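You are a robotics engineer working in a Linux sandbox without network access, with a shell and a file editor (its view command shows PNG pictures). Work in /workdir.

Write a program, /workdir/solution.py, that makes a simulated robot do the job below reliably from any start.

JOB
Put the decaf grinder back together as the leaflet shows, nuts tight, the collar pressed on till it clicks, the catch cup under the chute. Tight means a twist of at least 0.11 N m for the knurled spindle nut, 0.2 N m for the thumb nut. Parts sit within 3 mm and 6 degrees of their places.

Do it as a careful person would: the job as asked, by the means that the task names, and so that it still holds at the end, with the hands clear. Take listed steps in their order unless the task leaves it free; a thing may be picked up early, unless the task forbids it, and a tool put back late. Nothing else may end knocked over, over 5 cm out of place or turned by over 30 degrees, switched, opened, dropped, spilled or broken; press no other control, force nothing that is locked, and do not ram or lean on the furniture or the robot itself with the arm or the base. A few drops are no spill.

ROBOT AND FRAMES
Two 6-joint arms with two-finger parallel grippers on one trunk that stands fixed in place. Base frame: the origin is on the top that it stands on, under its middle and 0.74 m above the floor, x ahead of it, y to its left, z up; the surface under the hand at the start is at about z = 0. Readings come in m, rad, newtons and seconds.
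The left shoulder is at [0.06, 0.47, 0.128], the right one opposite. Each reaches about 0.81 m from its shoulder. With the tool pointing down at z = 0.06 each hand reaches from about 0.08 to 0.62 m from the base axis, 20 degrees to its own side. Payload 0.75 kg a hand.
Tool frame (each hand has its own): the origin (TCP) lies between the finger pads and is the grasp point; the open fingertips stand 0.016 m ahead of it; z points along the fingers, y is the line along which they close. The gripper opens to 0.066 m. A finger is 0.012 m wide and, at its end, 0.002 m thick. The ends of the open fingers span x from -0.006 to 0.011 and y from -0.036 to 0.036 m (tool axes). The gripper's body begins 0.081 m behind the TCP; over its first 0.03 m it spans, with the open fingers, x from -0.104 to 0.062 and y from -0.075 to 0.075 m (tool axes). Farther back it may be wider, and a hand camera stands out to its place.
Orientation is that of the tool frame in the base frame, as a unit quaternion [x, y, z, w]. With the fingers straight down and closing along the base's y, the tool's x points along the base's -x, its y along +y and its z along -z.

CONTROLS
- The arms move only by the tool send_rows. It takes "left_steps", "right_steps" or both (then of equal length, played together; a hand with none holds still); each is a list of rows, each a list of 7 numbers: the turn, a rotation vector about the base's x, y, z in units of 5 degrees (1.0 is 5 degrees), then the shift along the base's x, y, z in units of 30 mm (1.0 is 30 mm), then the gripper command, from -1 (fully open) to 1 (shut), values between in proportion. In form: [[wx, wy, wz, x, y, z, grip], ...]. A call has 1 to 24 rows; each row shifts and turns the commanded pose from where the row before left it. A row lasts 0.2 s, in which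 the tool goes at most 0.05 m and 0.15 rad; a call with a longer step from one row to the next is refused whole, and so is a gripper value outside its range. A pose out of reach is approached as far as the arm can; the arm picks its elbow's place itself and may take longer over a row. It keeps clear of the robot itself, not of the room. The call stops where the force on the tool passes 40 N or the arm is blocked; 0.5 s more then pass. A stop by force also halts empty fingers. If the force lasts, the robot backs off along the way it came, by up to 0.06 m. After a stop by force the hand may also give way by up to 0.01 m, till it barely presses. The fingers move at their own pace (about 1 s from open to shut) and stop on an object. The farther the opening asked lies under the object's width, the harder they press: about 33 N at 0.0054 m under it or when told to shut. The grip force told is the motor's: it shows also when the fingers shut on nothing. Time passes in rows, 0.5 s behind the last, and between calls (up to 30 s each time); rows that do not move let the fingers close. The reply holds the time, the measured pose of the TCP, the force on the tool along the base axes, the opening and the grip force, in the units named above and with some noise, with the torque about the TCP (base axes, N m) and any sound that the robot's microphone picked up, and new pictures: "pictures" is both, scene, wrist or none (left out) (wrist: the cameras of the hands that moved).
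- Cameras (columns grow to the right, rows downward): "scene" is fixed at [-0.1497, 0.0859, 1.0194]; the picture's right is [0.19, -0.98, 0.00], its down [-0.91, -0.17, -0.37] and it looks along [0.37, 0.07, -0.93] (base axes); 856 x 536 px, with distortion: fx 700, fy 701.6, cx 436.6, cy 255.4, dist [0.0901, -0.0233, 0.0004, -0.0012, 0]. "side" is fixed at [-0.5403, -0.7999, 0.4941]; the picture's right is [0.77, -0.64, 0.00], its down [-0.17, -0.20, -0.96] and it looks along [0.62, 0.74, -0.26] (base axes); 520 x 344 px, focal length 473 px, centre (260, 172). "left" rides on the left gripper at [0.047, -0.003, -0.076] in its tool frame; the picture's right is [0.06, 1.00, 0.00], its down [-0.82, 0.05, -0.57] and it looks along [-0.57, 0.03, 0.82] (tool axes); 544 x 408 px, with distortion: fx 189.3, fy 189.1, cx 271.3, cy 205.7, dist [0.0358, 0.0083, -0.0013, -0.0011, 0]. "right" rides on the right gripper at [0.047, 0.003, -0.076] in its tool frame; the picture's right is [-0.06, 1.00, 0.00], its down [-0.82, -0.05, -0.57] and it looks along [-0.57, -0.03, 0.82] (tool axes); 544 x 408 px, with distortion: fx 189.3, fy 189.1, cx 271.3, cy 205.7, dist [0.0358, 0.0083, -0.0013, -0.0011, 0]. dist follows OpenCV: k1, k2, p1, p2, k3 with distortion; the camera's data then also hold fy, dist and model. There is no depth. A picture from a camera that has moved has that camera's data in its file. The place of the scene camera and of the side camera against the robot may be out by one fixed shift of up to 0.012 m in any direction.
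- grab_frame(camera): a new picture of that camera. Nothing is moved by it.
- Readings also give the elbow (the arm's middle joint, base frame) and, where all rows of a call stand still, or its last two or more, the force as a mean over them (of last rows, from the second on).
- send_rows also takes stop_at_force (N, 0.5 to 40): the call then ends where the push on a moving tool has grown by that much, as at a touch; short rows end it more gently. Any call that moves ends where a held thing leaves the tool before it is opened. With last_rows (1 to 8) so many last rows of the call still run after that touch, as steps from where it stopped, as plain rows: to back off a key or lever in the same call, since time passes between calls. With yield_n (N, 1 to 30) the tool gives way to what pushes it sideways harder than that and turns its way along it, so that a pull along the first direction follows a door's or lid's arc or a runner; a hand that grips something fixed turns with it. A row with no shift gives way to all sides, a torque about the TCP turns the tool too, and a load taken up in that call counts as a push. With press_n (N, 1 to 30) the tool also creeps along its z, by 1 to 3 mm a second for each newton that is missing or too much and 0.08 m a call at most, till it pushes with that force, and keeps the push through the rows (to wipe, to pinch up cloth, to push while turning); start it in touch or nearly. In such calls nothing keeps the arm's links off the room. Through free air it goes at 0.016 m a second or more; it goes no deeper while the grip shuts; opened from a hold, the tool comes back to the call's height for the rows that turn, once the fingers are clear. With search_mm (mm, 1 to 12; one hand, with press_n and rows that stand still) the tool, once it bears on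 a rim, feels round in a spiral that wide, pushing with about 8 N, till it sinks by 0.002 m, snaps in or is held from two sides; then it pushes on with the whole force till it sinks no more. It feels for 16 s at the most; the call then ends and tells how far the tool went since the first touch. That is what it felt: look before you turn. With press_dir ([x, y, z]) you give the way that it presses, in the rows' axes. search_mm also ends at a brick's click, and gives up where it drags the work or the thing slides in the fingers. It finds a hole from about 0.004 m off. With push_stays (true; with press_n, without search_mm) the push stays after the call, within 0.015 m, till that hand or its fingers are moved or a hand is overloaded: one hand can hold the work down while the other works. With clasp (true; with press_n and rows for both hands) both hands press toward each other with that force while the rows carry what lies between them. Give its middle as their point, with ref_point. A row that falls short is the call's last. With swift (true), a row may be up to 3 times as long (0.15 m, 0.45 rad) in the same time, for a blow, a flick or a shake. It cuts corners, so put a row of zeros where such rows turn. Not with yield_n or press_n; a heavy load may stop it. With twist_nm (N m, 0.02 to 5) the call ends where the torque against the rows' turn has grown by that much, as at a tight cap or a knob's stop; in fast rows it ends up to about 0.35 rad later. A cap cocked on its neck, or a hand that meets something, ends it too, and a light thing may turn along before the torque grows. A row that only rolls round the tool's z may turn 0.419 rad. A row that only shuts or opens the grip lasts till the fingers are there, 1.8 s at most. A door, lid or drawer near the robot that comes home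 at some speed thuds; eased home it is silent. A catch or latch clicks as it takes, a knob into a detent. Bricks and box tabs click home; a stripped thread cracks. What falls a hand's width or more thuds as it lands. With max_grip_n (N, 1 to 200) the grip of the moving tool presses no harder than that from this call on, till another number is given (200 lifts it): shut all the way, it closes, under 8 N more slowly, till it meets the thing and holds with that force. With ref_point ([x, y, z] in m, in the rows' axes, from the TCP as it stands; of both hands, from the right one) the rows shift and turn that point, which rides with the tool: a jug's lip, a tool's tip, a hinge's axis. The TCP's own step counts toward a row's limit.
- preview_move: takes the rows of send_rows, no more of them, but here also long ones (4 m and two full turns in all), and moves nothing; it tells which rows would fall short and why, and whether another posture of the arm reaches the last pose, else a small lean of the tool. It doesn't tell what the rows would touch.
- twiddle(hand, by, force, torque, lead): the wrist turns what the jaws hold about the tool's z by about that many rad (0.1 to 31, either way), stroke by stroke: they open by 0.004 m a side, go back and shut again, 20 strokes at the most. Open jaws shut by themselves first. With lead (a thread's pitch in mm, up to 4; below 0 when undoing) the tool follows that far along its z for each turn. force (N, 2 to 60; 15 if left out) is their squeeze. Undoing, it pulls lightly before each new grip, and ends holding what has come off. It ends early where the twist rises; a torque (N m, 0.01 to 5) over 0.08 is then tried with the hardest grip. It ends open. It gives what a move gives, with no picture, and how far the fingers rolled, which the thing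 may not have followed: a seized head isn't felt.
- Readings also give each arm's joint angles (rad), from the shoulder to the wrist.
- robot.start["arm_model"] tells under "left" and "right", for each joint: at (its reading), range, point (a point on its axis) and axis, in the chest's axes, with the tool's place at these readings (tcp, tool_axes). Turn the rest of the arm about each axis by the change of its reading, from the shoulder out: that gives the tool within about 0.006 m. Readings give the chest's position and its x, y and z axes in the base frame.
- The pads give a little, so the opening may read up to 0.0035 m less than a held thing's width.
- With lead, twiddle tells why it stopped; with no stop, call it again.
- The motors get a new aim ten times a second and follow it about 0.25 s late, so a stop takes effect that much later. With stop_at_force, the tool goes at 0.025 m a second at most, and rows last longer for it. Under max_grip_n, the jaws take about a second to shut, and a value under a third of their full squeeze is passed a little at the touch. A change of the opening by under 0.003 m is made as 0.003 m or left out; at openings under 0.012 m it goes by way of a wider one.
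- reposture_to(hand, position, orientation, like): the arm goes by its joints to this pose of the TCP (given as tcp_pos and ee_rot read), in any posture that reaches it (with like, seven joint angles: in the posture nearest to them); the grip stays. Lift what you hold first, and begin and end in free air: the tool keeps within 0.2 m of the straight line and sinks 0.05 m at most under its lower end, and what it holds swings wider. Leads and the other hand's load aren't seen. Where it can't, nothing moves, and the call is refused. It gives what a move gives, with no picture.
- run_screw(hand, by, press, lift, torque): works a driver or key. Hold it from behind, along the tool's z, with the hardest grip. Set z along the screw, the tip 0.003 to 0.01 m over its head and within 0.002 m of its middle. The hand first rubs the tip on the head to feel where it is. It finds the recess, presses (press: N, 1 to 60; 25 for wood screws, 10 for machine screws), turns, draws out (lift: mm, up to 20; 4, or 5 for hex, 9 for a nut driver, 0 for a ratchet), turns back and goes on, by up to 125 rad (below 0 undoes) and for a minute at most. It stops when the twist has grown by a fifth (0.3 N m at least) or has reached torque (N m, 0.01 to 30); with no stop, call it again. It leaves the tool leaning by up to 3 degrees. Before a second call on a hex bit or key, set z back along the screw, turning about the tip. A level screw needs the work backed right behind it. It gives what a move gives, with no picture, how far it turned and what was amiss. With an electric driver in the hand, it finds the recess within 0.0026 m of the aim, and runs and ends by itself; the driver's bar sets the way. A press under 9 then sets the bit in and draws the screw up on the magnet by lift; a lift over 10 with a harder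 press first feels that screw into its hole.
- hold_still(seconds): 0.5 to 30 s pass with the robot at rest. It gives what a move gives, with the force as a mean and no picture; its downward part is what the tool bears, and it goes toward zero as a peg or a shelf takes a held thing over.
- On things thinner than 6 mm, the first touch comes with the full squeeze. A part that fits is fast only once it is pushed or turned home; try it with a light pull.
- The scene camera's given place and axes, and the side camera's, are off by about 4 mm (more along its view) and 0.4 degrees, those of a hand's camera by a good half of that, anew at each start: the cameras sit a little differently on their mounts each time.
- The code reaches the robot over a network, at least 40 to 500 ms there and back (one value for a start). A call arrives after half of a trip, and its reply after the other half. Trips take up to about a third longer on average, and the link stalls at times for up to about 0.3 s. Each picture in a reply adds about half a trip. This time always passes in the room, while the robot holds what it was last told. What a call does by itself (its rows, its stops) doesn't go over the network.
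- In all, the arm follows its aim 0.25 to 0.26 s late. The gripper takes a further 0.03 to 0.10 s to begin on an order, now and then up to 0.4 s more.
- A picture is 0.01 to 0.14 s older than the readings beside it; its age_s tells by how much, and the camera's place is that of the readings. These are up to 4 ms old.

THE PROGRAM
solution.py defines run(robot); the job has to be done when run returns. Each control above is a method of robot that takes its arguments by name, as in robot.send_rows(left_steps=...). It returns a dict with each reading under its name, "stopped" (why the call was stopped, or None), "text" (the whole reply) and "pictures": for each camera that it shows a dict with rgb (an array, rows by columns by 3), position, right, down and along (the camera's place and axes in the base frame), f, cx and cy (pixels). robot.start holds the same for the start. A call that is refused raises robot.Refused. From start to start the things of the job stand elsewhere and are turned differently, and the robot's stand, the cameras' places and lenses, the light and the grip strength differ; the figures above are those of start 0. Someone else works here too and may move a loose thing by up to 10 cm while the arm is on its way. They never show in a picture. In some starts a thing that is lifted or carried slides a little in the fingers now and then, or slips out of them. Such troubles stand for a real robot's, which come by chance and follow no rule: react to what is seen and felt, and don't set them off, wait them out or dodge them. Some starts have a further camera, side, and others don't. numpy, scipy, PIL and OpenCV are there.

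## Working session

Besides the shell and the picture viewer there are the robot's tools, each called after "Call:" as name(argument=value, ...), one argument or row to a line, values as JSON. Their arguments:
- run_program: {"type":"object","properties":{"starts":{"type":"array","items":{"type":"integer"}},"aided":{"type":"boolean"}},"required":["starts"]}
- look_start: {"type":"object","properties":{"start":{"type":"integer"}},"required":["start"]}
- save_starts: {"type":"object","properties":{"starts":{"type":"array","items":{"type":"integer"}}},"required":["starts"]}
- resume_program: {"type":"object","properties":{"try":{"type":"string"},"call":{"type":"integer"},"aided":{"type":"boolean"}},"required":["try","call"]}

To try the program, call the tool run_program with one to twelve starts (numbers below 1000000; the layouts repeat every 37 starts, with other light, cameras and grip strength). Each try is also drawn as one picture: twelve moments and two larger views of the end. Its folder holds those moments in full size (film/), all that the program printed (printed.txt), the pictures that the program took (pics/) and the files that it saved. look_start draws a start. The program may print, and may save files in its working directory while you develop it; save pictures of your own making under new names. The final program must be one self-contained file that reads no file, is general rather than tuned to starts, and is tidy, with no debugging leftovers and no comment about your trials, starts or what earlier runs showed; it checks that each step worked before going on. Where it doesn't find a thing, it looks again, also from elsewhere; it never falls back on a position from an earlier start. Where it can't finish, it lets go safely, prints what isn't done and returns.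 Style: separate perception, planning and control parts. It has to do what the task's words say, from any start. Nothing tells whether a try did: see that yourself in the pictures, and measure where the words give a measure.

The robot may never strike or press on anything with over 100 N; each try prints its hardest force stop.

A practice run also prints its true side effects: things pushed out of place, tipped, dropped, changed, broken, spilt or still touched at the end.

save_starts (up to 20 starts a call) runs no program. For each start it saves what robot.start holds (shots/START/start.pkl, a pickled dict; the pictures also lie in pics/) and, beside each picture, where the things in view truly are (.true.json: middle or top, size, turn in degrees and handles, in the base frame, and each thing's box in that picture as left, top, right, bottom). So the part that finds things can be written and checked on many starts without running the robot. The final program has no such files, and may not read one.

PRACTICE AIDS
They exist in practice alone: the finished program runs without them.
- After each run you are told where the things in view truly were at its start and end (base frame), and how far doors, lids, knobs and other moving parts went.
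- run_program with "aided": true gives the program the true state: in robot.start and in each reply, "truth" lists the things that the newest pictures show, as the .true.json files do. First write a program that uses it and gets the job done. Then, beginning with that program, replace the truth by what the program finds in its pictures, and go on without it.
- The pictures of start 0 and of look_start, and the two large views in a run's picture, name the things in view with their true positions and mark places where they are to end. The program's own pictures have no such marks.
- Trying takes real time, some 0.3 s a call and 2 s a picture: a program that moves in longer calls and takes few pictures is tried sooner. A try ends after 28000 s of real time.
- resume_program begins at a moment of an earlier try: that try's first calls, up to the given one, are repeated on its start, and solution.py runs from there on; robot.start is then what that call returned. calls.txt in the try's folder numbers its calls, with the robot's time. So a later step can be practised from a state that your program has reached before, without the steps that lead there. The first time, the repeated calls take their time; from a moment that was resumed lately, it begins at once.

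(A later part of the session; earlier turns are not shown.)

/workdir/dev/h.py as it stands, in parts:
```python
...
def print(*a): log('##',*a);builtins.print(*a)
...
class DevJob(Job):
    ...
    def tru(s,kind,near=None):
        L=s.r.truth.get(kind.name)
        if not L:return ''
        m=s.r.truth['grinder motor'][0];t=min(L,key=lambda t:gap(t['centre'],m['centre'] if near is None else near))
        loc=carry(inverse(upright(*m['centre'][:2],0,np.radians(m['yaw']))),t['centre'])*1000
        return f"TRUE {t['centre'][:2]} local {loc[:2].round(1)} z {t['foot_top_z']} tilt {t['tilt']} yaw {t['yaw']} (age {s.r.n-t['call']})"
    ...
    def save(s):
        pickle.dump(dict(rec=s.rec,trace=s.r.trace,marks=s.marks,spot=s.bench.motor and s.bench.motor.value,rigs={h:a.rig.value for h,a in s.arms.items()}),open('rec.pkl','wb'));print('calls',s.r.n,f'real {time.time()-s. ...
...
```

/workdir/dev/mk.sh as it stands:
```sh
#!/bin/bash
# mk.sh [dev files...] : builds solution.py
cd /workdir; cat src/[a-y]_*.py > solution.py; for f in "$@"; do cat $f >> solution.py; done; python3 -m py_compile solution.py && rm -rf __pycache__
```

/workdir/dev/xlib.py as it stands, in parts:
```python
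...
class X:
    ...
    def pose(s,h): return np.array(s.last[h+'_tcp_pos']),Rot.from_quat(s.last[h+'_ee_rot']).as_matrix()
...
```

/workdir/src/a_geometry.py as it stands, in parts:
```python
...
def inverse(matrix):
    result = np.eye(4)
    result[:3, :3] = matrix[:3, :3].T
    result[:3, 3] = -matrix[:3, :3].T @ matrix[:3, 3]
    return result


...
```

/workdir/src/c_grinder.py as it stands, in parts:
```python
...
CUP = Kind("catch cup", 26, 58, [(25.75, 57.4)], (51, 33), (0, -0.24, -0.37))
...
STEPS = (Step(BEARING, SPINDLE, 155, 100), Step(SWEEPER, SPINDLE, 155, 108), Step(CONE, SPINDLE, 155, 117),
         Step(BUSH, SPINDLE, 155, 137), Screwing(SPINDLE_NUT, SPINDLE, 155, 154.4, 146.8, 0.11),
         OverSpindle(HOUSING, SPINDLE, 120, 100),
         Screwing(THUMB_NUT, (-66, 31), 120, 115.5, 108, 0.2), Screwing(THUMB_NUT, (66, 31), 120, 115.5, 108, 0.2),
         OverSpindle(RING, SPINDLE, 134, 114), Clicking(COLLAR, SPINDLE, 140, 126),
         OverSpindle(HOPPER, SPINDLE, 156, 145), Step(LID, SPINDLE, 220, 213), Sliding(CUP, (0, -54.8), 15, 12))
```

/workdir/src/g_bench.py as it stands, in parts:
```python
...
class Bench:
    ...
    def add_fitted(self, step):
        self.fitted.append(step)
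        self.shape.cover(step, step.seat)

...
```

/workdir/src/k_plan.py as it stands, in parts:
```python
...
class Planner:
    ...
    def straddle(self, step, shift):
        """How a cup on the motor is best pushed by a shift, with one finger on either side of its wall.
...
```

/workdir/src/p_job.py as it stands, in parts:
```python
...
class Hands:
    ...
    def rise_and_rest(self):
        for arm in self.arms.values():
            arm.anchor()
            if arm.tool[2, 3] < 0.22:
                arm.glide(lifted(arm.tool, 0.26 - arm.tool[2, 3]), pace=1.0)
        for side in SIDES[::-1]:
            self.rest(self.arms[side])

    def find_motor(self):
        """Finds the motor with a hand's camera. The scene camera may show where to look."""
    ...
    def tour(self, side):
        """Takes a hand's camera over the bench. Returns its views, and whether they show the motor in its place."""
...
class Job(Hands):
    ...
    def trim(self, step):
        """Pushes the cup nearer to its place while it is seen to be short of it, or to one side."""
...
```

```bash
cd /workdir && grep -h -E "inspect|shove" runs/05[4-9]*/log.txt runs/06[0-2]*/log.txt 2>/dev/null | cut -c1-200 | head -60; sed -n '/^class Arm/,/^class NutRunner/p' src/m_arm.py
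```

```text
  65 inspect views 1 left [0.83 0.79] says [  0.16 -59.74] TRUE [0.473, 0.124] local [  0. -60.] z [0.012, 0.07] tilt 0 yaw -75.0 (age 0)
  84 inspect views 1 left [0.79 0.77] says [ -0.61 -55.19] TRUE [0.468, 0.123] local [ -1. -55.] z [0.012, 0.07] tilt 0 yaw -74.0 (age 0)
  65 inspect views 1 left [0.9  0.77] says [  0.85 -57.07] TRUE [0.444, 0.093] local [ -0.  -57.1] z [0.012, 0.07] tilt 0 yaw 136.0 (age 0)
  84 inspect views 1 left [0.91 0.77] says [ -0.42 -57.11] TRUE [0.444, 0.091] local [ -2.  -57.3] z [0.012, 0.07] tilt 0 yaw 136.0 (age 0)
  102 inspect views 1 left [0.97 0.75] says [ -0.87 -56.04] TRUE [0.443, 0.091] local [ -2.1 -56.3] z [0.012, 0.07] tilt 0 yaw 133.0 (age 0)
  50 inspect views 1 left [0.86 0.89] says [ -0.87 -71.55] TRUE [0.294, 0.136] local [ -0.5 -72. ] z [0.012, 0.07] tilt 0 yaw 172.0 (age 0)
  77 inspect views 1 left [0.84 0.8 ] says [  0.94 -56.73] TRUE [0.309, 0.135] local [  1.  -57.1] z [0.012, 0.07] tilt 0 yaw 165.0 (age 0)
  94 inspect views 1 left [0.89 0.8 ] says [ -0.54 -53.81] TRUE [0.311, 0.137] local [ -0.9 -55. ] z [0.012, 0.07] tilt 0 yaw 165.0 (age 0)
  565 inspect views 1 left [0.91 0.79] says [  0.75 -61.52] TRUE [0.463, 0.107] local [  0.6 -61.5] z [0.012, 0.07] tilt 0 yaw -81.0 (age 0)
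  585 inspect views 1 left [0.88 0.77] says [  2.11 -54.67] TRUE [0.456, 0.109] local [  1.6 -54.3] z [0.012, 0.07] tilt 0 yaw -85.0 (age 0)
  588 inspect views 1 left [0.81 0.75] says [  1.88 -54.47] TRUE [0.456, 0.109] local [  1.6 -54.3] z [0.012, 0.07] tilt 0 yaw -85.0 (age 0)
  591 inspect views 1 left [0.86 0.75] says [  1.98 -54.6 ] TRUE [0.456, 0.109] local [  1.6 -54.3] z [0.012, 0.07] tilt 0 yaw -85.0 (age 0)
class Arm:
    """Moves one arm to true poses. Its joints stick, so each command leads its joint in the way that it is to turn."""
    ROW_SHIFT, ROW_TURN = 0.04, 0.125
    LEVERS = np.array([0.04, 0.04, 0.02, 1.0, 1.0, 0.5])
    STIFFNESS = np.array([280.0, 280.0, 280.0, 60.0, 60.0, 25.0])
    TURNING_BACK = np.array([0.0, 0.9, 0.4, 0.0, 0.0, 0.0]) * MM

    def __init__(self, robot, side):
        self.robot, self.side, self.rig, self.lag = robot, side, ArmRig(side), Lag(side)
        self.heard, self.bumped = "", False
        self._read(robot.start)
        self.aim, self.way, self.anchored = self.joints.copy(), np.zeros(6), False
        self.grip = -1.0
        self.camera_offset = self.reading[:3, 3] - self._tool_in(robot.start["pictures"][side])[:3, 3]

    def _read(self, reply):
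        self.reply = reply
        self.reading = pose(Rotation.from_quat(reply[self.side + "_ee_rot"]).as_rotvec(), reply[self.side + "_tcp_pos"])
        self.joints = np.delete(reply[self.side + "_joint angles"], 2)
        tool, twists = joint_twists(self.side, self.joints)
        self.joints += np.linalg.pinv(twists[3:]) @ twist_between(tool, self.reading)[3:]
        self.opening = reply[self.side + "_opening"]
        self.force = np.array(reply[self.side + "_wrist_force"])
        self.twist = -self.reading[:3, 2] @ reply[self.side + "_wrist_torque"]
        self.heard += reply.get("heard") or ""

    def _tool_in(self, picture):
        return given_pose(picture) @ inverse(camera_mount(self.side))

    @property
    def tool(self):
        return self.rig.tool(self.joints)

    def view(self):
        picture = self.robot.grab_frame(camera=self.side)["pictures"][self.side]
        self.joints = backward(self.side, pose(shift=self.camera_offset) @ self._tool_in(picture))
        view = View(picture, self.rig, self.joints)
        view.screens = [(FINGER_SOLID, inverse(self.rig.mount()) @ frame) for frame in finger_poses(self.opening)]
        return view

    def _rows(self, aims, most_turn=0.148, most_shift=0.049):
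        rows, last = [], forward(self.side, self.aim)
        for aim in aims:
            now = forward(self.side, aim)
            turn, shift = turn_of(now[:3, :3] @ last[:3, :3].T), now[:3, 3] - last[:3, 3]
            count = 1 + int(max(np.linalg.norm(turn) / most_turn, np.linalg.norm(shift) / most_shift))
            rows += [[*map(float, np.r_[turn / np.radians(5), shift / 0.03] / count), float(self.grip)]] * count
            last = now
        return rows

    def send(self, aims, most_turn=0.148, **options):
        """Sends joint aims, one to a row. Tells whether the robot stopped short."""
        rows = self._rows(aims, most_turn)
        for first in range(0, len(rows), 24):
            steps = {self.side + "_steps": rows[first:first + 24]}
            self._read(self.robot.send_rows(**steps, pictures="none", **options))
            if self.reply["stopped"] or "out of reach" in self.reply["text"]:
                reason = self.reply["stopped"] or ""
                self.bumped = "force" in reason or "blocked" in reason
                self.anchor()
                if "left the tool" in reason:
                    raise Slipped(f"a part has slipped out of the {self.side} hand")
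                return True
        self.aim = np.array(aims[-1])
        return False

    def anchor(self):
        """Rows only shift the robot's aim; this sets it outright, to where it holds the arm as it stands."""
        self.way = np.zeros(6)
        self.aim = self.joints + self.lag.lead(self.joints, self.way)
        tool = forward(self.side, self.aim)
        try:
            self._read(self.robot.reposture_to(hand=self.side, position=tool[:3, 3].tolist(),
                                               orientation=Rotation.from_matrix(tool[:3, :3]).as_quat().tolist(),
                                               like=self.reply[self.side + "_joint angles"]))
            self.anchored = True
        except self.robot.Refused:
            self.anchored = False

    def can_reach(self, course):
        """Whether the robot would let the arm go through these joint readings."""
        stops = np.array(course)[np.unique(np.linspace(0, len(course) - 1, 12).astype(int))]
        reply = self.robot.preview_move(**{self.side + "_steps": self._rows(stops, np.inf, np.inf)})
        return "every row is in reach" in reply["text"]

    def follow(self, course, learn=True, **options):
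        """Goes through joint readings, one to a row. With learn, the arm must end in free air."""
        start, rest, run = self.joints, self.joints, np.zeros(6)
        aims, aim = [], self.aim
        for joints in course:
            turning = np.abs(joints - rest) > np.where((joints - rest) * self.way < 0, 8e-4, 1e-6)
            way = np.where(turning, np.sign(joints - rest), self.way)
            if not aims and (way != self.way).any():
                aims.append(np.where(way != self.way, rest + self.lag.lead(rest, way), aim))
            run = np.where(way == self.way, run, 0) + np.abs(joints - rest) * turning
            self.way, rest = way, np.where(turning, joints, rest)
            aim = np.where(turning, joints + self.lag.lead(joints, way), aim)
            aims.append(aim)
        stopped = self.send(aims, **options)
        if learn and self.anchored and not stopped:
            self.lag.learn(self.joints, self.way, self.aim - self.joints, run > 8e-4, np.abs(self.joints - start).max())
        return stopped

    def travel(self, course, pace=1.0, **options):
        """Goes through close-set joint readings at a share of full speed, easing in and out."""
        course = np.array([self.joints, *course])
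        tools = [forward(self.side, joints) for joints in course]
        steps = np.array([twist_between(*pair) for pair in zip(tools, tools[1:])])
        lengths = (np.linalg.norm(steps.reshape(-1, 2, 3), axis=2) / [self.ROW_TURN, self.ROW_SHIFT]).max(axis=1)
        marks = np.r_[0, np.cumsum(lengths / pace + 1e-9)]
        stations = [marks[-1]]
        while (stride := min(1, 0.12 + 0.8 * (marks[-1] - stations[-1]), 0.4 + 0.4 * stations[-1])) < stations[-1]:
            stations.append(stations[-1] - stride)
        return self.follow(np.array([np.interp(stations[::-1], marks, column) for column in course.T]).T, **options)

    def glide(self, tool, pace=0.5, **options):
        """Goes straight to a true pose."""
        start = self.tool
        twist = twist_between(start, tool)
        course = [self.rig.joints(start @ twisted(share * twist)) for share in np.linspace(0, 1, 11)[1:]]
        return self.travel(course, pace, **options)

    def miss(self, tool):
        return np.linalg.norm(twist_between(self.tool, tool) * self.LEVERS)

    def step(self, tool, **options):
        """A short move to a true pose. The sticky joints turn back only where the others cannot make up for them."""
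        twists = joint_twists(self.side, self.joints + self.rig.value[:6])[1] * self.LEVERS[:, None]
        miss = twist_between(self.tool, tool) * self.LEVERS

        def cost(change):
            return np.linalg.norm(miss - twists @ change) + self.TURNING_BACK @ (change * self.way < 0)

        choices = [twists * [1, shoulder, elbow, 1, 1, 1] for shoulder, elbow in product((0, 1), repeat=2)]
        damping = 0.012 ** 2 * np.eye(6)
        change = min((np.linalg.solve(used.T @ used + damping, used.T @ miss) for used in choices), key=cost)
        shares = np.linspace(0, 1, 3 + int(np.linalg.norm(miss) / 0.003))[1:]
        return self.follow([self.joints + change * share for share in shares], **options)

    def sink_to(self, tool, tolerance=0.0006, slack=0.0015, tries=9):
        """Comes down to a true pose in ever shorter steps, which trim the rest. It may end too low by slack."""
        for _ in range(tries):
            above = self.tool[2, 3] - tool[2, 3]
            if -slack < above < 0.6 * slack and self.miss(lifted(tool, above)) < tolerance:
                break
            self.step(lifted(tool, 0.3 * above if above > 0.003 else above if -slack < above < 0 else 0.0))
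        return self.miss(tool)

    def feel(self, shift, stride=0.002, give=0.003):
        """Shifts the aim in short steps, till the tool stays behind by give. Tells whether it went the whole way.

        Nothing is trimmed on the way, so that what the tool meets can guide it.
        """
        start, joints, length = self.tool, self.joints, np.linalg.norm(shift)
        change = self.rig.joints(pose(shift=shift) @ start) - joints
        moving = (change * self.way > 0) | (np.abs(change) > 0.003)
        rest = self.aim - self.lag.lead(joints, self.way)
        self.way, lags = np.where(moving, np.sign(change), self.way), [0.0]
        for share in np.linspace(0, 1, 1 + int(np.ceil(length / stride - 0.01)))[1:]:
            change = moving * (self.rig.joints(pose(shift=share * shift) @ start) - joints)
            stopped = self.send([rest + change + self.lag.lead(joints + change, self.way)])
            lags.append(share * length - (self.tool - start)[:3, 3] @ shift / length)
            if stopped or lags[-1] > give and lags[-2] > give - 0.9 * stride:
                return False
        return True

    def push(self, force, rest):
        """Loads the joints, from an aim at which they rest, so that the tool pushes with a force and no torque."""
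        tool, twists = joint_twists(self.side, self.joints)
        return self.send([rest + twists[3:].T @ tool[:3, :3].T @ force / self.STIFFNESS])

    def is_held_down(self):
        """Pulls up lightly, and tells whether the tool stays."""
        self.anchor()
        height = self.tool[2, 3]
        self.send([self.aim] * 12, press_n=2.5, press_dir=[0.0, 0.0, 1.0])
        stays = self.tool[2, 3] < height + 0.003
        self.anchor()
        return stays

    def roll(self, angle, fast=False, **options):
        """Turns the last joint alone."""
        self.way[5] = np.sign(angle)
        angles = np.linspace(0, angle, 2 + int(abs(angle) / (0.4 if fast else 0.145)))[1:]
        return self.send(self.aim + np.outer(angles, np.eye(6)[5]), 0.41, **options)

    def open_to(self, opening):
        self.grip = float(np.clip(1 - 2 * opening / FULL_OPENING, -1, 1))
        self.send([self.aim])


class NutRunner:
```

```bash
cd /workdir && cat dev/x_shove.py dev/x_cup.py; sed -n '/^class Hands/,/^class Job/p' src/p_job.py | head -150; cat runs/05[7-9]*/calls.txt | wc -l; ls runs | grep -E "^05[4-9]|^06[0-2]"
```

```text
def run(robot):
    R=pickle.load(open('/workdir/runs/049_start44/rec.pkl','rb'));O=pickle.loads(R['marks'][12][1]);O['rigs']=R['rigs'];O['motor']=R['spot'];O['things']=[];O['grip']={'left':-.7,'right':-1.}
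    st=robot.send_rows(left_steps=[[0]*6+[O['grip']['left']]],right_steps=[[0]*6+[O['grip']['right']]],pictures='both')
    j=DevJob(robot,st);j.restore(O,13);step=STEPS[-1];j.now='catch cup'
    def tr(tag):
        j.r.grab_frame(camera='scene');a=j.arms['left'];print(tag,j.tru(CUP),'motor',j.r.truth['grinder motor'][0]['centre'],'tool',(inverse(j.bench.motor.pose())@a.tool)[:3,3]*1000,a.force,a.opening)
    try:
        for a in j.arms.values(): a.anchor()
        shift=j.inspect(step);print('shift',shift*1000)
        arm,tool=j.planner.straddle(step);print(arm.side,tool)
        def at(y,z=0): return j.bench.motor.pose()@step.at(step.seat)@upright(y=y,z=z)@tool
        arm.grip=1-2*step.SLOT/FULL_OPENING
        back=-shift[1]-.004
        j.go(arm,at(back,clearing(CUP)));j.bench.motor_touched();j.bench.sight_motor(arm.view());tr('above')
        arm.sink_to(at(back,.022),.0015,.003);tr('rim')
        arm.sink_to(at(back),.001,.002);tr('down');arm.view()
        for y in np.arange(back+.002,.0016,.0015):
            arm.step(at(y),learn=False);tr(f'y {y*1000:.1f}')
        arm.view();arm.step(at(-.003),learn=False);tr('back')
        arm.glide(lifted(arm.tool,clearing(CUP)));tr('up')
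        print('shift',j.inspect(step)*1000);tr('end')
    except Exception: print(traceback.format_exc()[-600:])
    j.save()
def run(robot):
    import os
    name="049_start73"
    dev_run(robot,old=name,i=12)
class Hands:
    """Looks round the bench, takes parts up and sets them down. One arm works while the other rests."""

    def __init__(self, robot):
        self.robot = robot
        self.arms = {side: Arm(robot, side) for side in SIDES}
        self.bench = Bench()
        self.planner = Planner(self.bench, self.arms)
        self.scene_rig = FixedRig()
        self.tours, self.close_views = 0, []
        self.load, self.failed = None, []

    def bulk(self, arm):
        """The widest opening that a hand has on its next move, and the corners of what it holds."""
        cargo = self.load.points() if self.load and self.load.arm is arm else None
        return max(arm.opening, (1 - arm.grip) * FULL_OPENING / 2), cargo

    def can_go(self, arm, first, then):
        """Whether a free route leads to a pose, and the robot agrees to it and to the way on to a second pose."""
        self.rest(self.planner.other(arm))
        course = self.planner.room(arm, other_rests=False).route(first, *self.bulk(arm))
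        return course is not None and arm.can_reach([*course, arm.rig.joints(then)])

    def move(self, arm, tool):
        """Takes an arm along a free route to a pose. From what it meets, it backs off and gives the move up."""
        for _ in range(3):
            if not arm.anchored:
                arm.anchor()
            room = self.planner.room(arm, other_rests=False)
            course = room.route(tool, *self.bulk(arm))
            if course is not None and not arm.travel(course):
                return
            bumped = course is not None and arm.bumped
            arm.glide(room.way_out(*self.bulk(arm)))
            if bumped:
                raise Mishap(f"the {arm.side} arm has met something on its way")
        raise Mishap(f"the {arm.side} arm finds no free route")

    def rest(self, arm):
        if np.linalg.norm(arm.tool[:3, 3] - rest_pose(arm.side)[:3, 3]) > 0.04:
            self.move(arm, rest_pose(arm.side))

    def go(self, arm, tool):
        self.rest(self.planner.other(arm))
        self.move(arm, tool)

    def rise_and_rest(self):
        for arm in self.arms.values():
            arm.anchor()
            if arm.tool[2, 3] < 0.22:
                arm.glide(lifted(arm.tool, 0.26 - arm.tool[2, 3]), pace=1.0)
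        for side in SIDES[::-1]:
            self.rest(self.arms[side])

    def find_motor(self):
        """Finds the motor with a hand's camera. The scene camera may show where to look."""
        picture = self.robot.grab_frame(camera="scene")["pictures"]["scene"]
        scene = View(picture, self.scene_rig, given_pose(picture))
        self.bench.find_motor(scene)
        for number, arm in product(range(2), self.arms.values()):
            arm.grip = -1.0
            for tool in self.planner.tour(arm, number):
                self.go(arm, tool)
                if self.bench.find_motor(arm.view()):
                    self.bench.sight_motor(scene)
                    return
        if self.bench.motor is None:
            raise Stuck("the grinder's motor is not to be found")

    def tour(self, side):
        """Takes a hand's camera over the bench. Returns its views, and whether they show the motor in its place."""
        arm, views, sightings = self.arms[side], [], 0
        arm.grip = -1.0
        for tool in self.planner.tour(arm, self.tours):
            self.go(arm, tool)
            views.append(arm.view())
            if self.tours == 0 and len(views) < 3:
                self.bench.sight_fingers(views[-1], arm.opening)
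            sightings += self.bench.sight_motor(views[-1]) is not None
        return views, sightings > 1

    def look_round(self):
        """Finds out where the hands truly are, and where the parts stand."""
        in_place = self.tours > 0
        if in_place:
            self.bench.motor_touched()
            left_views, in_place = self.tour("left")
        if not in_place:
            self.find_motor()
            left_views, in_place = self.tour("left")
        right_views, seen_from_right = self.tour("right")
        if not in_place or not (seen_from_right or self.tours):
            raise Mishap("the hands' cameras do not find the motor")
        views, self.close_views = self.close_views + left_views + right_views, []
        self.tours += 1
        wanted = [step.kind for step in STEPS if step not in self.bench.fitted]
        for part, leads in self.bench.take_stock(views, wanted).items():
            missing = wanted.count(part)
            while leads and missing:
                missing -= self.examine(Thing(part, leads.pop(0)))

    def examine(self, thing):
        """Looks from several sides for a part that is thought to lie somewhere. Tells whether it does."""
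        views = []
        for arm, tool in self.planner.peeks(thing):
            arm.grip = -1.0
            self.go(arm, tool)
            views.append(arm.view())
        return self.bench.identify(views, thing)

    def sight(self, arm, thing):
        view = arm.view()
        if not self.bench.sight_thing(view, thing):
            self.close_views = [view]
            raise Mishap(f"the {thing.kind.name} is not where it was seen")

    def choose(self, step, thing):
        """The easiest plan for a part that the robot agrees to, and if possible none that has failed before.

        Where there is none, a close look may show that there is room after all.
        """
        plans = self.planner.plans(step, thing)
        plans.sort(key=lambda plan: plan.cost + 5 * sum(map(plan.resembles, self.failed)))
        refused = []
        for plan in plans:
            arm = plan.arm
            if len(refused) > 30 or (arm, plan.yaw, plan.tilt, plan.lift) in refused:
                continue
            refused.append((arm, plan.yaw, plan.tilt, plan.lift))
            arm.grip = 1 - 2 * open_width(plan.kind) / FULL_OPENING
            if self.can_go(arm, plan.lookout(thing.spot.pose()), plan.grasp(thing.spot.pose())):
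                return plan
        if thing.measured or not (peeks := self.planner.peeks(thing)):
            raise Mishap(f"no hand can get at the {thing.kind.name}")
        self.go(*peeks[0])
        self.sight(peeks[0][0], thing)
        return self.choose(step, thing)

    def approach(self, step, thing):
        """Brings a hand over a part and measures it there. Returns the plan for taking it."""
        kind = thing.kind
        for _ in range(3):
            plan = self.choose(step, thing)
            arm, before = plan.arm, thing.spot.value.copy()
            self.failed.append(plan)
            self.go(arm, plan.lookout(thing.spot.pose()))
            self.failed.pop()
            self.sight(arm, thing)
            turn = wrapped(thing.spot.value[2] - before[2], kind.period) if kind.period else 0.0
            plan.yaw += turn
1210
054_start44
055_start73
056_start131280
056_start205550
056_start333044
056_start344646
056_start387692
056_start414862
056_start456801
056_start462268
056_start478942
056_start740084
057_start333044
058_start333044
059_start333044
060_start344646
061_start344646
062_start333044
```

```bash
cd /workdir && cat > dev/x_trim.py <<'E'
class TrimJob(DevJob):
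    def shove(s,step,shift,*a):
        arm,way,_=s.planner.straddle(step,shift);old=arm.step;old_sink=arm.sink_to
        def tr(tag):
            s.r.grab_frame(camera='scene');print(tag,s.tru(CUP)[:52],'tool',(inverse(s.bench.motor.pose())@arm.tool)[:3,3]*1000,arm.force)
        def st(tool,**k):
            r=old(tool,**k)
            if k.get('learn') is False: tr(f'  aim {(inverse(s.bench.motor.pose())@tool)[:3,3]*1000}');arm.robot.grab_frame(camera=arm.side)
            return r
        def sk(tool,**k):
            r=old_sink(tool,**k);tr(f'  sunk {r*1000:.1f} aim {(inverse(s.bench.motor.pose())@tool)[:3,3]*1000}');return r
        print('shove',arm.side,'way',way,'shift',shift*1000,a);arm.step=st;arm.sink_to=sk
        try: return super().shove(step,shift,*a)
        finally: del arm.step,arm.sink_to
    def do(s):
        s.now='catch cup'
        for st in STEPS: s.bench.add_fitted(st)
        s.rise_and_rest();s.find_motor();s.tour('left');s.tour('right');s.tours=1;s.trim(STEPS[-1])
def run(robot):
    st=robot.send_rows(left_steps=[[0]*6+[-1]],right_steps=[[0]*6+[-1]],pictures='both')
    j=TrimJob(robot,st)
    for part in (j.do,j.clear_away):
        try: part()
        except (Stuck,Mishap) as e: print('Stopped:',e)
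        except Exception: print(traceback.format_exc()[-800:])
    j.save()
E
dev/mk.sh dev/h.py dev/x_trim.py && echo ok
```

```text
ok
```

Call:
resume_program(
  try="063_start724787",
  call=1088,
  aided=true,
)

```text
start 724787: the program ran to its end; ended at 1666 s after 57 calls; force stops 0; side effects: none; picture: runs/064_start724787/film.png
truly, at the start (base frame, m): grinder motor middle [0.391, 0.152, 0.078], turned -5.0 degrees; brass bearing middle [0.339, 0.323, 0.004], turned -168.0 degrees; sweeper middle [0.238, 0.156, 0.005], turned -153.0 degrees; cone burr middle [0.238, 0.278, 0.01], turned -120.0 degrees; red bush middle [0.176, 0.308, 0.005], turned -12.0 degrees; burr housing middle [0.45, 0.387, 0.017], turned -67.0 degrees; ring burr middle [0.147, 0.106, 0.014], turned -42.0 degrees; bean hopper middle [0.386, -0.009, 0.038], turned 165.0 degrees; knobbed lid middle [0.478, -0.076, 0.014], turned -171.0 degrees; catch cup middle [0.284, -0.249, 0.029], turned 135.0 degrees; knurled spindle nut middle [0.355, 0.421, 0.006], turned -13.0 degrees; thumb nut middle [0.295, -0.179, 0.007], turned -141.0 degrees; thumb nut middle [0.14, -0.047, 0.007], turned 15.0 degrees; grind collar middle [0.41, -0.221, 0.015], turned 86.0 degrees; grinder leaflet middle [0.629, 0.317, 0.133], turned -91.0 degrees; tap handle middle [0.335, -0.43, 0.07], turned 90.0 degrees
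truly, at the end (base frame, m): grinder motor middle [0.392, 0.151, 0.078], turned -6.0 degrees; brass bearing middle [0.395, 0.182, 0.104], turned 54.0 degrees; sweeper middle [0.395, 0.183, 0.112], turned -50.0 degrees; cone burr middle [0.395, 0.182, 0.127], turned 2.0 degrees; red bush middle [0.395, 0.182, 0.141], turned -3.0 degrees; burr housing middle [0.395, 0.182, 0.117], turned 175.0 degrees; ring burr middle [0.395, 0.183, 0.128], turned -93.0 degrees; bean hopper middle [0.395, 0.182, 0.183], turned -172.0 degrees; knobbed lid middle [0.395, 0.183, 0.227], turned -103.0 degrees; catch cup middle [0.387, 0.098, 0.041], turned -15.0 degrees; knurled spindle nut middle [0.395, 0.182, 0.153], turned -6.0 degrees; thumb nut middle [0.461, 0.176, 0.115], turned -41.0 degrees; thumb nut middle [0.329, 0.189, 0.115], turned 65.0 degrees; grind collar middle [0.395, 0.182, 0.141], turned 170.0 degrees; tap handle middle [0.275, -0.43, 0.07], turned 90.0 degrees; tap handle middle [0.335, -0.43, 0.07], turned 90.0 degrees
calls 56 real 107s
```

```bash
cd /workdir && cat runs/064_start724787/log.txt | cut -c1-220; cp /tmp/final_063.py solution.py; diff -rq src /tmp/src_bak11 && echo src-unchanged
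```

```text
  55 inspect views 1 left [0.74 0.8 ] says [  0.69 -53.55] TRUE [0.387, 0.098] local [  0.6 -53.2] z [0.012, 0.07] tilt 0 yaw -15.0 (age 0)
## calls 56 real 107s
src-unchanged
```

```bash
cd /workdir && cat runs/063_start724787/pics/1151_left.json; echo; sed -n '/^class View/,/^def /p' solution.py | head -90; sed -n '/^class Bench/,/def find_motor/p' src/g_bench.py; sed -n '/def sight_thing/,$p' src/g_bench.py; cat dev/dlib.py | head -60
```

```text
{"position": [0.2978, 0.0415, 0.2453], "right": [-0.5371, 0.8435, -0.0085], "down": [0.4914, 0.321, 0.8096], "along": [0.6856, 0.4306, -0.587], "f": 189.3, "cx": 271.3, "cy": 205.7, "fy": 189.1, "dist": [0.0358, 0.0083, -0.0013, -0.0011, 0], "model": "radial", "age_s": 0.054}
class View:
    """One picture. Points are given in the camera's frame: right, down and along."""

    def __init__(self, picture, rig, posture):
        self.rig, self.posture = rig, posture
        self.image = cv2.GaussianBlur(np.asarray(picture["rgb"], np.float32), (0, 0), 0.6)
        self.focal = np.array([picture["f"], picture.get("fy", picture["f"])])
        self.centre = np.array([picture["cx"], picture["cy"]])
        self.distortion = picture.get("dist", (0.0,) * 5)
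        self.size = np.array(self.image.shape[1::-1])
        self.screens = []
        self._grain = {}

    @property
    def camera(self):
        return self.rig.camera(self.posture)[0]

    def project(self, points):
        depth = np.maximum(points[..., 2], 1e-3)
        x, y = np.clip(points[..., 0] / depth, -3, 3), np.clip(points[..., 1] / depth, -3, 3)
        k1, k2, p1, p2, k3 = self.distortion
        square = x * x + y * y
        radial = 1 + square * (k1 + square * (k2 + square * k3))
        return self.centre + self.focal * np.stack([x * radial + 2 * p1 * x * y + p2 * (square + 2 * x * x),
                                                    y * radial + p1 * (square + 2 * y * y) + 2 * p2 * x * y], axis=-1)

    def frames(self, pixels, border=4):
        return ((pixels > border) & (pixels < self.size - 1 - border)).all(axis=-1)

    def shows(self, points):
        """Which points lie in the picture and behind none of its screens (solids, with their poses)."""
        shown = self.frames(self.project(points)) & (points[:, 2] > 0.02)
        for solid, place in self.screens:
            local = inverse(place)
            shown &= ~solid.hides(local[:3, 3], carry(local, points))
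        return shown

    def grain(self, blur):
        if not self._grain:
            self._grain[0] = grain_of(self.image)
        if blur not in self._grain:
            self._grain[blur] = cv2.GaussianBlur(self._grain[0], (0, 0), blur)
        return self._grain[blur]

    def nearest_edges(self, pixels, normals, reach):
        """The offset along each normal to the strongest edge near by, and a weight for it."""
        steps = np.arange(-reach - 1, reach + 1.01, 0.25)
        lines = pixels[:, None] + steps[None, :, None] * normals[:, None]
        along = normals[:, None, ::-1] * [-0.7, 0.7]
        profile = sum(sample(self.image, lines + k * along) for k in (-1, 0, 1)) / 3
        contrast, steps = np.linalg.norm(profile[:, 6:] - profile[:, :-6], axis=2), steps[3:-3]
        peaks = np.zeros_like(contrast)
        peaks[:, 1:-1] = (contrast[:, 1:-1] >= contrast[:, 2:]) & (contrast[:, 1:-1] > contrast[:, :-2])
        best = (contrast * peaks * np.exp(-0.5 * (steps / reach) ** 2)).argmax(axis=1).clip(1, len(steps) - 2)
        rows = np.arange(len(best))
        before, top, after = (contrast[rows, best + k] for k in (-1, 0, 1))
        curvature = np.minimum(before - 2 * top + after, -1e-6)
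        offsets = steps[best] + 0.25 * np.clip(0.5 * (before - after) / curvature, -1, 1)
        return offsets, np.clip((top - 4) / 14, 0, 1) * peaks[rows, best]


class Outline:
    """The visible edge points of a shape at a pose in a view, and how a twist of the shape moves their pixels."""

    def __init__(self, view, shape, place):
        points, tangents = shape.edges(inverse(place)[:3, 3])
        shown = view.shows(carry(place, points))
        self.share = shown.mean()
        self.points, tangents = points[shown], tangents[shown]
        self.pixels = view.project(carry(place, self.points))
        nudged = np.stack([view.project(carry(place, self.points + 1e-5 * axis)) for axis in np.eye(3)], axis=2)
        slopes = (nudged - self.pixels[..., None]) / 1e-5
        along = np.einsum("nij,nj->ni", slopes, tangents)
        self.normals = along[:, ::-1] * [-1, 1] / np.linalg.norm(along, axis=1, keepdims=True)
        self.motion = np.concatenate([np.cross(self.points[:, None], slopes), slopes], axis=2)
        self.outward_motion = np.einsum("ni,nij->nj", self.normals, self.motion)

    def support(self, view, twists, blur):
        """How well the picture's edges run along the outline after each of the twists."""
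        pixels = self.pixels + (twists @ self.motion.reshape(-1, 6).T).reshape(len(twists), -1, 2)
        doubled = np.c_[self.normals[:, 0] ** 2 - self.normals[:, 1] ** 2, 2 * self.normals.prod(axis=1)]
        return sample(view.grain(blur), pixels).reshape(len(twists), -1) @ doubled.ravel() / len(doubled)


@dataclass
class Fit:
    """A shape's pose in the camera's frame, with what the edges alone tell about twists from there."""
    place: np.ndarray
    quality: float = 0.0
    share: float = 0.0
class Bench:
    """What is known of the motor, the leaflet and the loose parts."""

    def __init__(self):
        self.survey = Survey()
        self.shape = Motor()
        self.motor = self.leaflet = None
        self.things, self.missed, self.false_leads, self.clutter = [], [], [], []
        self.lost = {}
        self.fitted = self.shape.fitted

    def solids(self, without=None, clutter=True):
        placed = [(thing.kind.solids, thing.spot.pose()) for thing in self.things if thing is not without]
        if self.motor is not None:
            placed.append((self.shape.solids, self.motor.pose()))
            placed += [(step.kind.solids, self.motor.pose() @ step.at(step.seat))
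                       for step in self.fitted if step is not without]
        if self.leaflet is not None:
            placed.append(([Leaflet.solid], self.leaflet))
        return [solid.moved(place) for solids, place in placed for solid in solids] + (self.clutter if clutter else [])

    def _overhead(self, views):
        return Overhead(views, [*self.solids(clutter=False), *PLINTHS, *TRUNK])

    def find_motor(self, view):
    def sight_thing(self, view, thing):
        """Measures a loose part from near by. Tells whether it is there.

        Faint edges will do where the part was missed before and the look round has found it again.
        """
        kind, (x, y, yaw) = thing.kind, thing.spot.value
        spots = [thing.spot]
        if not thing.measured:
            turns = np.arange(0, kind.period, 0.26) if kind is SWEEPER else [0.0]
            spots = [Spot(x, y, yaw + turn, 0.006, 0.08, thing.spot.floor) for turn in turns]
        fit, spot = self.survey.best_of(view, kind, spots)
        fit = refit(view, kind, fit)
        faint = any(other.kind is kind and gap(other.spot.value, (x, y)) < 0.01 for other in self.missed)
        self.last = fit.quality
        if fit.quality < (FAINT_FIT if faint else FAIR_FIT if thing.measured else GOOD_FIT):
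            self.missed.append(thing)
            if faint:
                self.lost[kind.part] = (x, y)
            return False
        self.survey.add(view, spot, fit)
        thing.spot, thing.measured = spot, True
        return True

    def sight_load(self, view, kind, held, proof):
        """The pose of a part in the fingers, and whether a fit as good as proof shows it to have left the pose held."""
        from_pinch = adjoint(inverse(held) @ pose(shift=carry(held, [0, 0, kind.pinch_height(kind.tip)])))
        firm, loose = (from_pinch @ np.diag(np.square(spread)) @ from_pinch.T for spread in (
            [0.004, 0.008, 0.04, 0.0005, 0.0003, 0.0005], [0.005, 0.1, 0.06, 0.0025, 0.0004, 0.004]))
        guess = inverse(view.rig.mount()) @ held
        near, far = fit_shape(view, kind, guess, firm), fit_shape(view, kind, guess, loose)
        shift = np.sqrt(np.mean(np.square(Outline(view, kind, guess).outward_motion @ twist_between(guess, far.place))))
        self.last = near.quality, far.quality, shift, twist_between(guess, far.place)
        pivot = np.hypot(*twist_between(guess, far.place)[:2])
        gain = far.quality - near.quality
        if far.quality > proof and (shift > 2.5 and gain > 0.08 or pivot > 0.12 and gain > 0.25):
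            return view.rig.mount() @ far.place, True
        if near.quality < FAIR_FIT:
            return held, False
        from_top = adjoint(upright(z=kind.height))
        jitter = from_top @ np.diag(np.square([0.04, 0.04, 0.002, 0.0002, 0.0002, 0.0002])) @ from_top.T
        ray = near.place[:3, :3].T @ near.place[:3, 3] + [0, 0, kind.height]
        jitter[3:, 3:] += 0.015 ** 2 * np.outer(ray, ray)
        seen, information = near.measurement(jitter)
        miss = seen + twist_between(guess, near.place)
        return held @ twisted(np.linalg.solve(np.linalg.inv(firm) + information, information @ miss)), False
from lib import *
RUNS=['028_start4','028_start9','028_start11','028_start15','028_start32','029_start16','029_start7','029_start12']
def setup(run,pick=lambda r:True):
    D=load(run);rec=[r for r in D['rec'] if 'panel' not in r['tag']];T={}
    for r in rec: T.update({k:v for k,v in r['truth'].items() if len(v)>=len(T.get(k,[]))})
    b=Bench();b.motor=Spot(*D['spot'])
    if 'grinder leaflet' in T:
        t=T['grinder leaflet'][0];b.leaflet=upright(*t['centre'][:2],0,np.radians(t['yaw']))@upright(y=-.0965)
    views=[]
    for r in rec:
        if pick(r):
            v=recview(r,D['rigs'].get(r['hand']));v.rec=r;views.append(v)
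    return b,views,T
```

```bash
cd /workdir && cat src/e_survey.py; cat src/d_fit.py | sed -n '60,180p'; sed -n '/def peeks/,/def straddle/p' src/k_plan.py
```

```text
# ======================================================================================================================
# Perception: where the hands, cameras and things truly are
# ======================================================================================================================

class Unknowns:
    """Some numbers that the survey estimates, with a first guess and its standard deviations."""

    def __init__(self, guess, spread):
        self.guess, self.spread = np.array(guess, float), np.array(spread, float)
        self.value = self.guess.copy()


class ArmRig(Unknowns):
    """How an arm differs from its readings: joint offsets, a twist of its foot, and a twist of its camera."""

    def __init__(self, side):
        super().__init__(np.zeros(18), [0.015, 0.012, 0.015, 0.04, 0.04, 0.04, 0.006, 0.006, 0.001, 0.005, 0.005, 0.005,
                                        0.004, 0.004, 0.004, 0.0025, 0.0025, 0.0025])
        self.side = side

    def _foot(self):
        return pose(shift=SHOULDER[self.side]) @ twisted(self.value[6:12]) @ pose(shift=-SHOULDER[self.side])

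    def mount(self):
        return camera_mount(self.side) @ twisted(self.value[12:])

    def tool(self, joints):
        """The true tool pose at these readings."""
        return self._foot() @ forward(self.side, joints + self.value[:6])

    def joints(self, tool):
        """The readings at which the tool truly has this pose."""
        return backward(self.side, inverse(self._foot()) @ tool) - self.value[:6]

    def camera(self, joints):
        """The true camera pose, and the twist in its own axes that each unknown gives it."""
        tool, twists = joint_twists(self.side, joints + self.value[:6])
        mount = self.mount()
        from_foot = adjoint(inverse(tool @ mount) @ pose(shift=SHOULDER[self.side]))
        return self._foot() @ tool @ mount, np.c_[adjoint(inverse(mount)) @ twists, from_foot, np.eye(6)]


class FixedRig(Unknowns):
    """How a fixed camera differs from its given pose."""

    def __init__(self):
        super().__init__(np.zeros(6), [0.008] * 3 + [0.008] * 3)

    def camera(self, given):
        return given @ twisted(self.value), np.eye(6)


class Spot(Unknowns):
    """Where a thing stands on a level floor, which is mostly the table: x, y and yaw."""

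    def __init__(self, x, y, yaw=0.0, spread=0.012, yaw_spread=0.06, floor=0.0):
        super().__init__([x, y, yaw], [spread, spread, yaw_spread])
        self.floor = floor

    def pose(self):
        return upright(*self.value[:2], self.floor, self.value[2])

    def slopes(self):
        slopes = np.zeros((6, 3))
        slopes[3:5, :2], slopes[2, 2] = self.pose()[:2, :2].T, 1.0
        return slopes


class Survey:
    """Robust least squares over everything that the cameras have measured."""
    JITTER = np.diag(np.square([0.0012] * 3 + [0.0002, 0.0002, 0.0004]))

    def __init__(self):
        self.sightings = []
        self.columns, self.covariance = {}, np.zeros((0, 0))

    def _enrol(self, rig, spot):
        for unknowns in (rig, spot):
            if unknowns is not None and unknowns not in self.columns:
                start = len(self.covariance)
                self.columns[unknowns] = slice(start, start + len(unknowns.value))
                self.covariance = np.pad(self.covariance, (0, len(unknowns.value)))
                self.covariance[start:, start:] = np.diag(unknowns.spread ** 2)

    def _expect(self, rig, posture, spot):
        """The pose of a spot (or, for None, of the tool) in a camera's frame, and its slopes to all unknowns."""
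        slopes = np.zeros((6, len(self.covariance)))
        if spot is None:
            place, camera_slopes = inverse(rig.mount()), np.eye(6, 18, 12)
        else:
            camera, camera_slopes = rig.camera(posture)
            place = inverse(camera) @ spot.pose()
            slopes[:, self.columns[spot]] = spot.slopes()
        slopes[:, self.columns[rig]] = -adjoint(inverse(place)) @ camera_slopes
        return place, slopes

    def _jitter(self, place):
        into_shape = adjoint(inverse(place))
        return into_shape @ self.JITTER @ into_shape.T

    def measure(self, view, shape, spot):
        """Fits a shape where the survey expects it."""
        self._enrol(view.rig, spot)
        place, slopes = self._expect(view.rig, view.posture, spot)
        return fit_shape(view, shape, place, slopes @ self.covariance @ slopes.T + self._jitter(place))

    def best_of(self, view, shape, spots):
        """The best fit of a shape at any of these spots, and that spot."""
        return max(((self.measure(view, shape, spot), spot) for spot in spots), key=lambda pair: pair[0].quality)

    def add(self, view, spot, fit):
        seen, information = fit.measurement(self._jitter(fit.place))
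        self.sightings.append((view.rig, view.posture, spot, fit.place, information, seen))
        self.solve()

    def solve(self):
        self.columns, self.covariance = {}, np.zeros((0, 0))
        for rig, _, spot, *_ in self.sightings:
            self._enrol(rig, spot)
        prior = 1 / np.diag(self.covariance)
        for turn in range(4):
            normal = np.diag(prior)
            pull = prior * np.concatenate([unknowns.guess - unknowns.value for unknowns in self.columns])
            for age, (rig, posture, spot, measured, information, seen) in enumerate(self.sightings[::-1]):
                place, slopes = self._expect(rig, posture, spot)
                miss = seen - twist_between(measured, place)
                weight = 1.0 if age == turn == 0 else 1 / (1 + miss @ information @ miss / 25)
                normal += weight * slopes.T @ information @ slopes
                pull += weight * slopes.T @ information @ miss
            self.covariance = np.linalg.inv(normal)
            step = self.covariance @ pull
            for unknowns, columns in self.columns.items():
                unknowns.value += step[columns]
            shown &= ~solid.hides(local[:3, 3], carry(local, points))
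        return shown

    def grain(self, blur):
        if not self._grain:
            self._grain[0] = grain_of(self.image)
        if blur not in self._grain:
            self._grain[blur] = cv2.GaussianBlur(self._grain[0], (0, 0), blur)
        return self._grain[blur]

    def nearest_edges(self, pixels, normals, reach):
        """The offset along each normal to the strongest edge near by, and a weight for it."""
        steps = np.arange(-reach - 1, reach + 1.01, 0.25)
        lines = pixels[:, None] + steps[None, :, None] * normals[:, None]
        along = normals[:, None, ::-1] * [-0.7, 0.7]
        profile = sum(sample(self.image, lines + k * along) for k in (-1, 0, 1)) / 3
        contrast, steps = np.linalg.norm(profile[:, 6:] - profile[:, :-6], axis=2), steps[3:-3]
        peaks = np.zeros_like(contrast)
        peaks[:, 1:-1] = (contrast[:, 1:-1] >= contrast[:, 2:]) & (contrast[:, 1:-1] > contrast[:, :-2])
        best = (contrast * peaks * np.exp(-0.5 * (steps / reach) ** 2)).argmax(axis=1).clip(1, len(steps) - 2)
        rows = np.arange(len(best))
        before, top, after = (contrast[rows, best + k] for k in (-1, 0, 1))
        curvature = np.minimum(before - 2 * top + after, -1e-6)
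        offsets = steps[best] + 0.25 * np.clip(0.5 * (before - after) / curvature, -1, 1)
        return offsets, np.clip((top - 4) / 14, 0, 1) * peaks[rows, best]


class Outline:
    """The visible edge points of a shape at a pose in a view, and how a twist of the shape moves their pixels."""

    def __init__(self, view, shape, place):
        points, tangents = shape.edges(inverse(place)[:3, 3])
        shown = view.shows(carry(place, points))
        self.share = shown.mean()
        self.points, tangents = points[shown], tangents[shown]
        self.pixels = view.project(carry(place, self.points))
        nudged = np.stack([view.project(carry(place, self.points + 1e-5 * axis)) for axis in np.eye(3)], axis=2)
        slopes = (nudged - self.pixels[..., None]) / 1e-5
        along = np.einsum("nij,nj->ni", slopes, tangents)
        self.normals = along[:, ::-1] * [-1, 1] / np.linalg.norm(along, axis=1, keepdims=True)
        self.motion = np.concatenate([np.cross(self.points[:, None], slopes), slopes], axis=2)
        self.outward_motion = np.einsum("ni,nij->nj", self.normals, self.motion)

    def support(self, view, twists, blur):
        """How well the picture's edges run along the outline after each of the twists."""
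        pixels = self.pixels + (twists @ self.motion.reshape(-1, 6).T).reshape(len(twists), -1, 2)
        doubled = np.c_[self.normals[:, 0] ** 2 - self.normals[:, 1] ** 2, 2 * self.normals.prod(axis=1)]
        return sample(view.grain(blur), pixels).reshape(len(twists), -1) @ doubled.ravel() / len(doubled)


@dataclass
class Fit:
    """A shape's pose in the camera's frame, with what the edges alone tell about twists from there."""
    place: np.ndarray
    quality: float = 0.0
    share: float = 0.0
    count: int = 0
    information: np.ndarray = None
    pull: np.ndarray = None

    def measurement(self, jitter):
        """The twist that the edges tell, and its information once the covariance jitter is allowed for."""
        kept = np.linalg.inv(np.eye(6) + self.information @ jitter)
        information = kept @ self.information
        return np.linalg.solve(information + np.eye(6), kept @ self.pull), information


def rough_fit(view, shape, guess, root):
    """Searches, on ever finer grids, those directions of doubt that move the outline by more than a pixel."""
    place, span = guess, None
    while True:
        outline = Outline(view, shape, place)
        if len(outline.points) < 12:
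            return place
        if span is None:
            motion = outline.outward_motion @ root / np.sqrt(len(outline.points))
            _, sizes, ways = np.linalg.svd(motion, full_matrices=False)
            span, ways = 3.2 * sizes, ways @ root.T / np.maximum(sizes, 1e-6)[:, None]
        step = 0.7
        while np.prod(2 * np.floor(span / step) + 1) > 6000:
            step *= 1.1
        grid = np.array(list(product(*[np.arange(-count, count + 1) * step for count in np.floor(span / step)])))
        place = place @ twisted(grid[outline.support(view, grid @ ways, round(0.8 * step, 1)).argmax()] @ ways)
        if step < 0.9:
            return place
        span = np.minimum(span, 1.8 * step)


def fit_shape(view, shape, guess, doubt):
    """Fits a shape's edges, from a guess of its pose and the covariance of a twist from that guess."""
    place = rough_fit(view, shape, guess, np.linalg.cholesky(doubt))
    prior = np.zeros((7, 7))
    prior[:6, :6], prior[6, 6] = np.linalg.inv(doubt), 0.15 ** -2
    swell = 0.0
    for reach in (3.0, 2.0, 1.5, 1.5):
        outline = Outline(view, shape, place)
        if len(outline.points) < 12:
            return Fit(guess)
        offsets, trust = view.nearest_edges(outline.pixels, outline.normals, reach)
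        slopes = np.c_[outline.outward_motion, np.ones(len(offsets))]
        so_far, step = np.r_[twist_between(guess, place), 0.0], np.r_[np.zeros(6), swell]
        for _ in range(4):
            misses = offsets - slopes @ step
            weights = trust / (1 + (4 * misses / reach) ** 2) / (0.2 * reach) ** 2
            normal = slopes.T @ (slopes * weights[:, None])
            step = np.linalg.solve(normal + prior, slopes.T @ (weights * offsets) - prior @ so_far)
        place, swell = place @ twisted(step[:6]), step[6]
    misses = offsets - slopes @ step
    pull = slopes.T @ (weights * misses) - prior[6] * swell
    shared = normal[:6, 6] / (normal[6, 6] + prior[6, 6])
    return Fit(place, np.mean(trust * (np.abs(misses) < 0.7)), outline.share, len(offsets),
               normal[:6, :6] - np.outer(shared, normal[6, :6]), pull[:6] - shared * pull[6])


def refit(view, shape, fit):
    """Searches more widely round a fit, which may have caught the wrong edges."""
    from_middle = adjoint(upright(z=0.05))
    doubt = from_middle @ np.diag(np.square([0.015] * 3 + [0.002] * 3)) @ from_middle.T
    while (wider := fit_shape(view, shape, fit.place, doubt)).quality > fit.quality + 0.04:
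        fit = wider
    return fit
    def peeks(self, thing):
        """Up to three poses of one arm from which it sees a part from near by, and from different sides."""
        part = thing.kind.part
        top, options, peeks = carry(thing.spot.pose(), [0, 0, max(part.height, part.radius)]), [], []
        for arm in self.arms.values():
            room = self.room(arm)
            for height, yaw, tilt in product((0.065, 0.1), self.YAWS[::2], (-0.4, 0.0, 0.3, 0.7)):
                tool = pointing_down(top, yaw, tilt) @ upright(x=0.02, z=-height)
                cost = room.cost([tool], FULL_OPENING, 0.0) + 3 * abs(tilt - 0.3) + 20 * height
                options.append((cost, yaw, arm, tool))
        for cost, yaw, arm, tool in sorted(options, key=lambda option: option[0]):
            if cost < np.inf and all(arm is other and abs(wrapped(yaw - side)) > 1.5 for side, other, _ in peeks):
                peeks.append((yaw, arm, tool))
        return [peek[1:] for peek in peeks[:3]]

    def straddle(self, step, shift):
```

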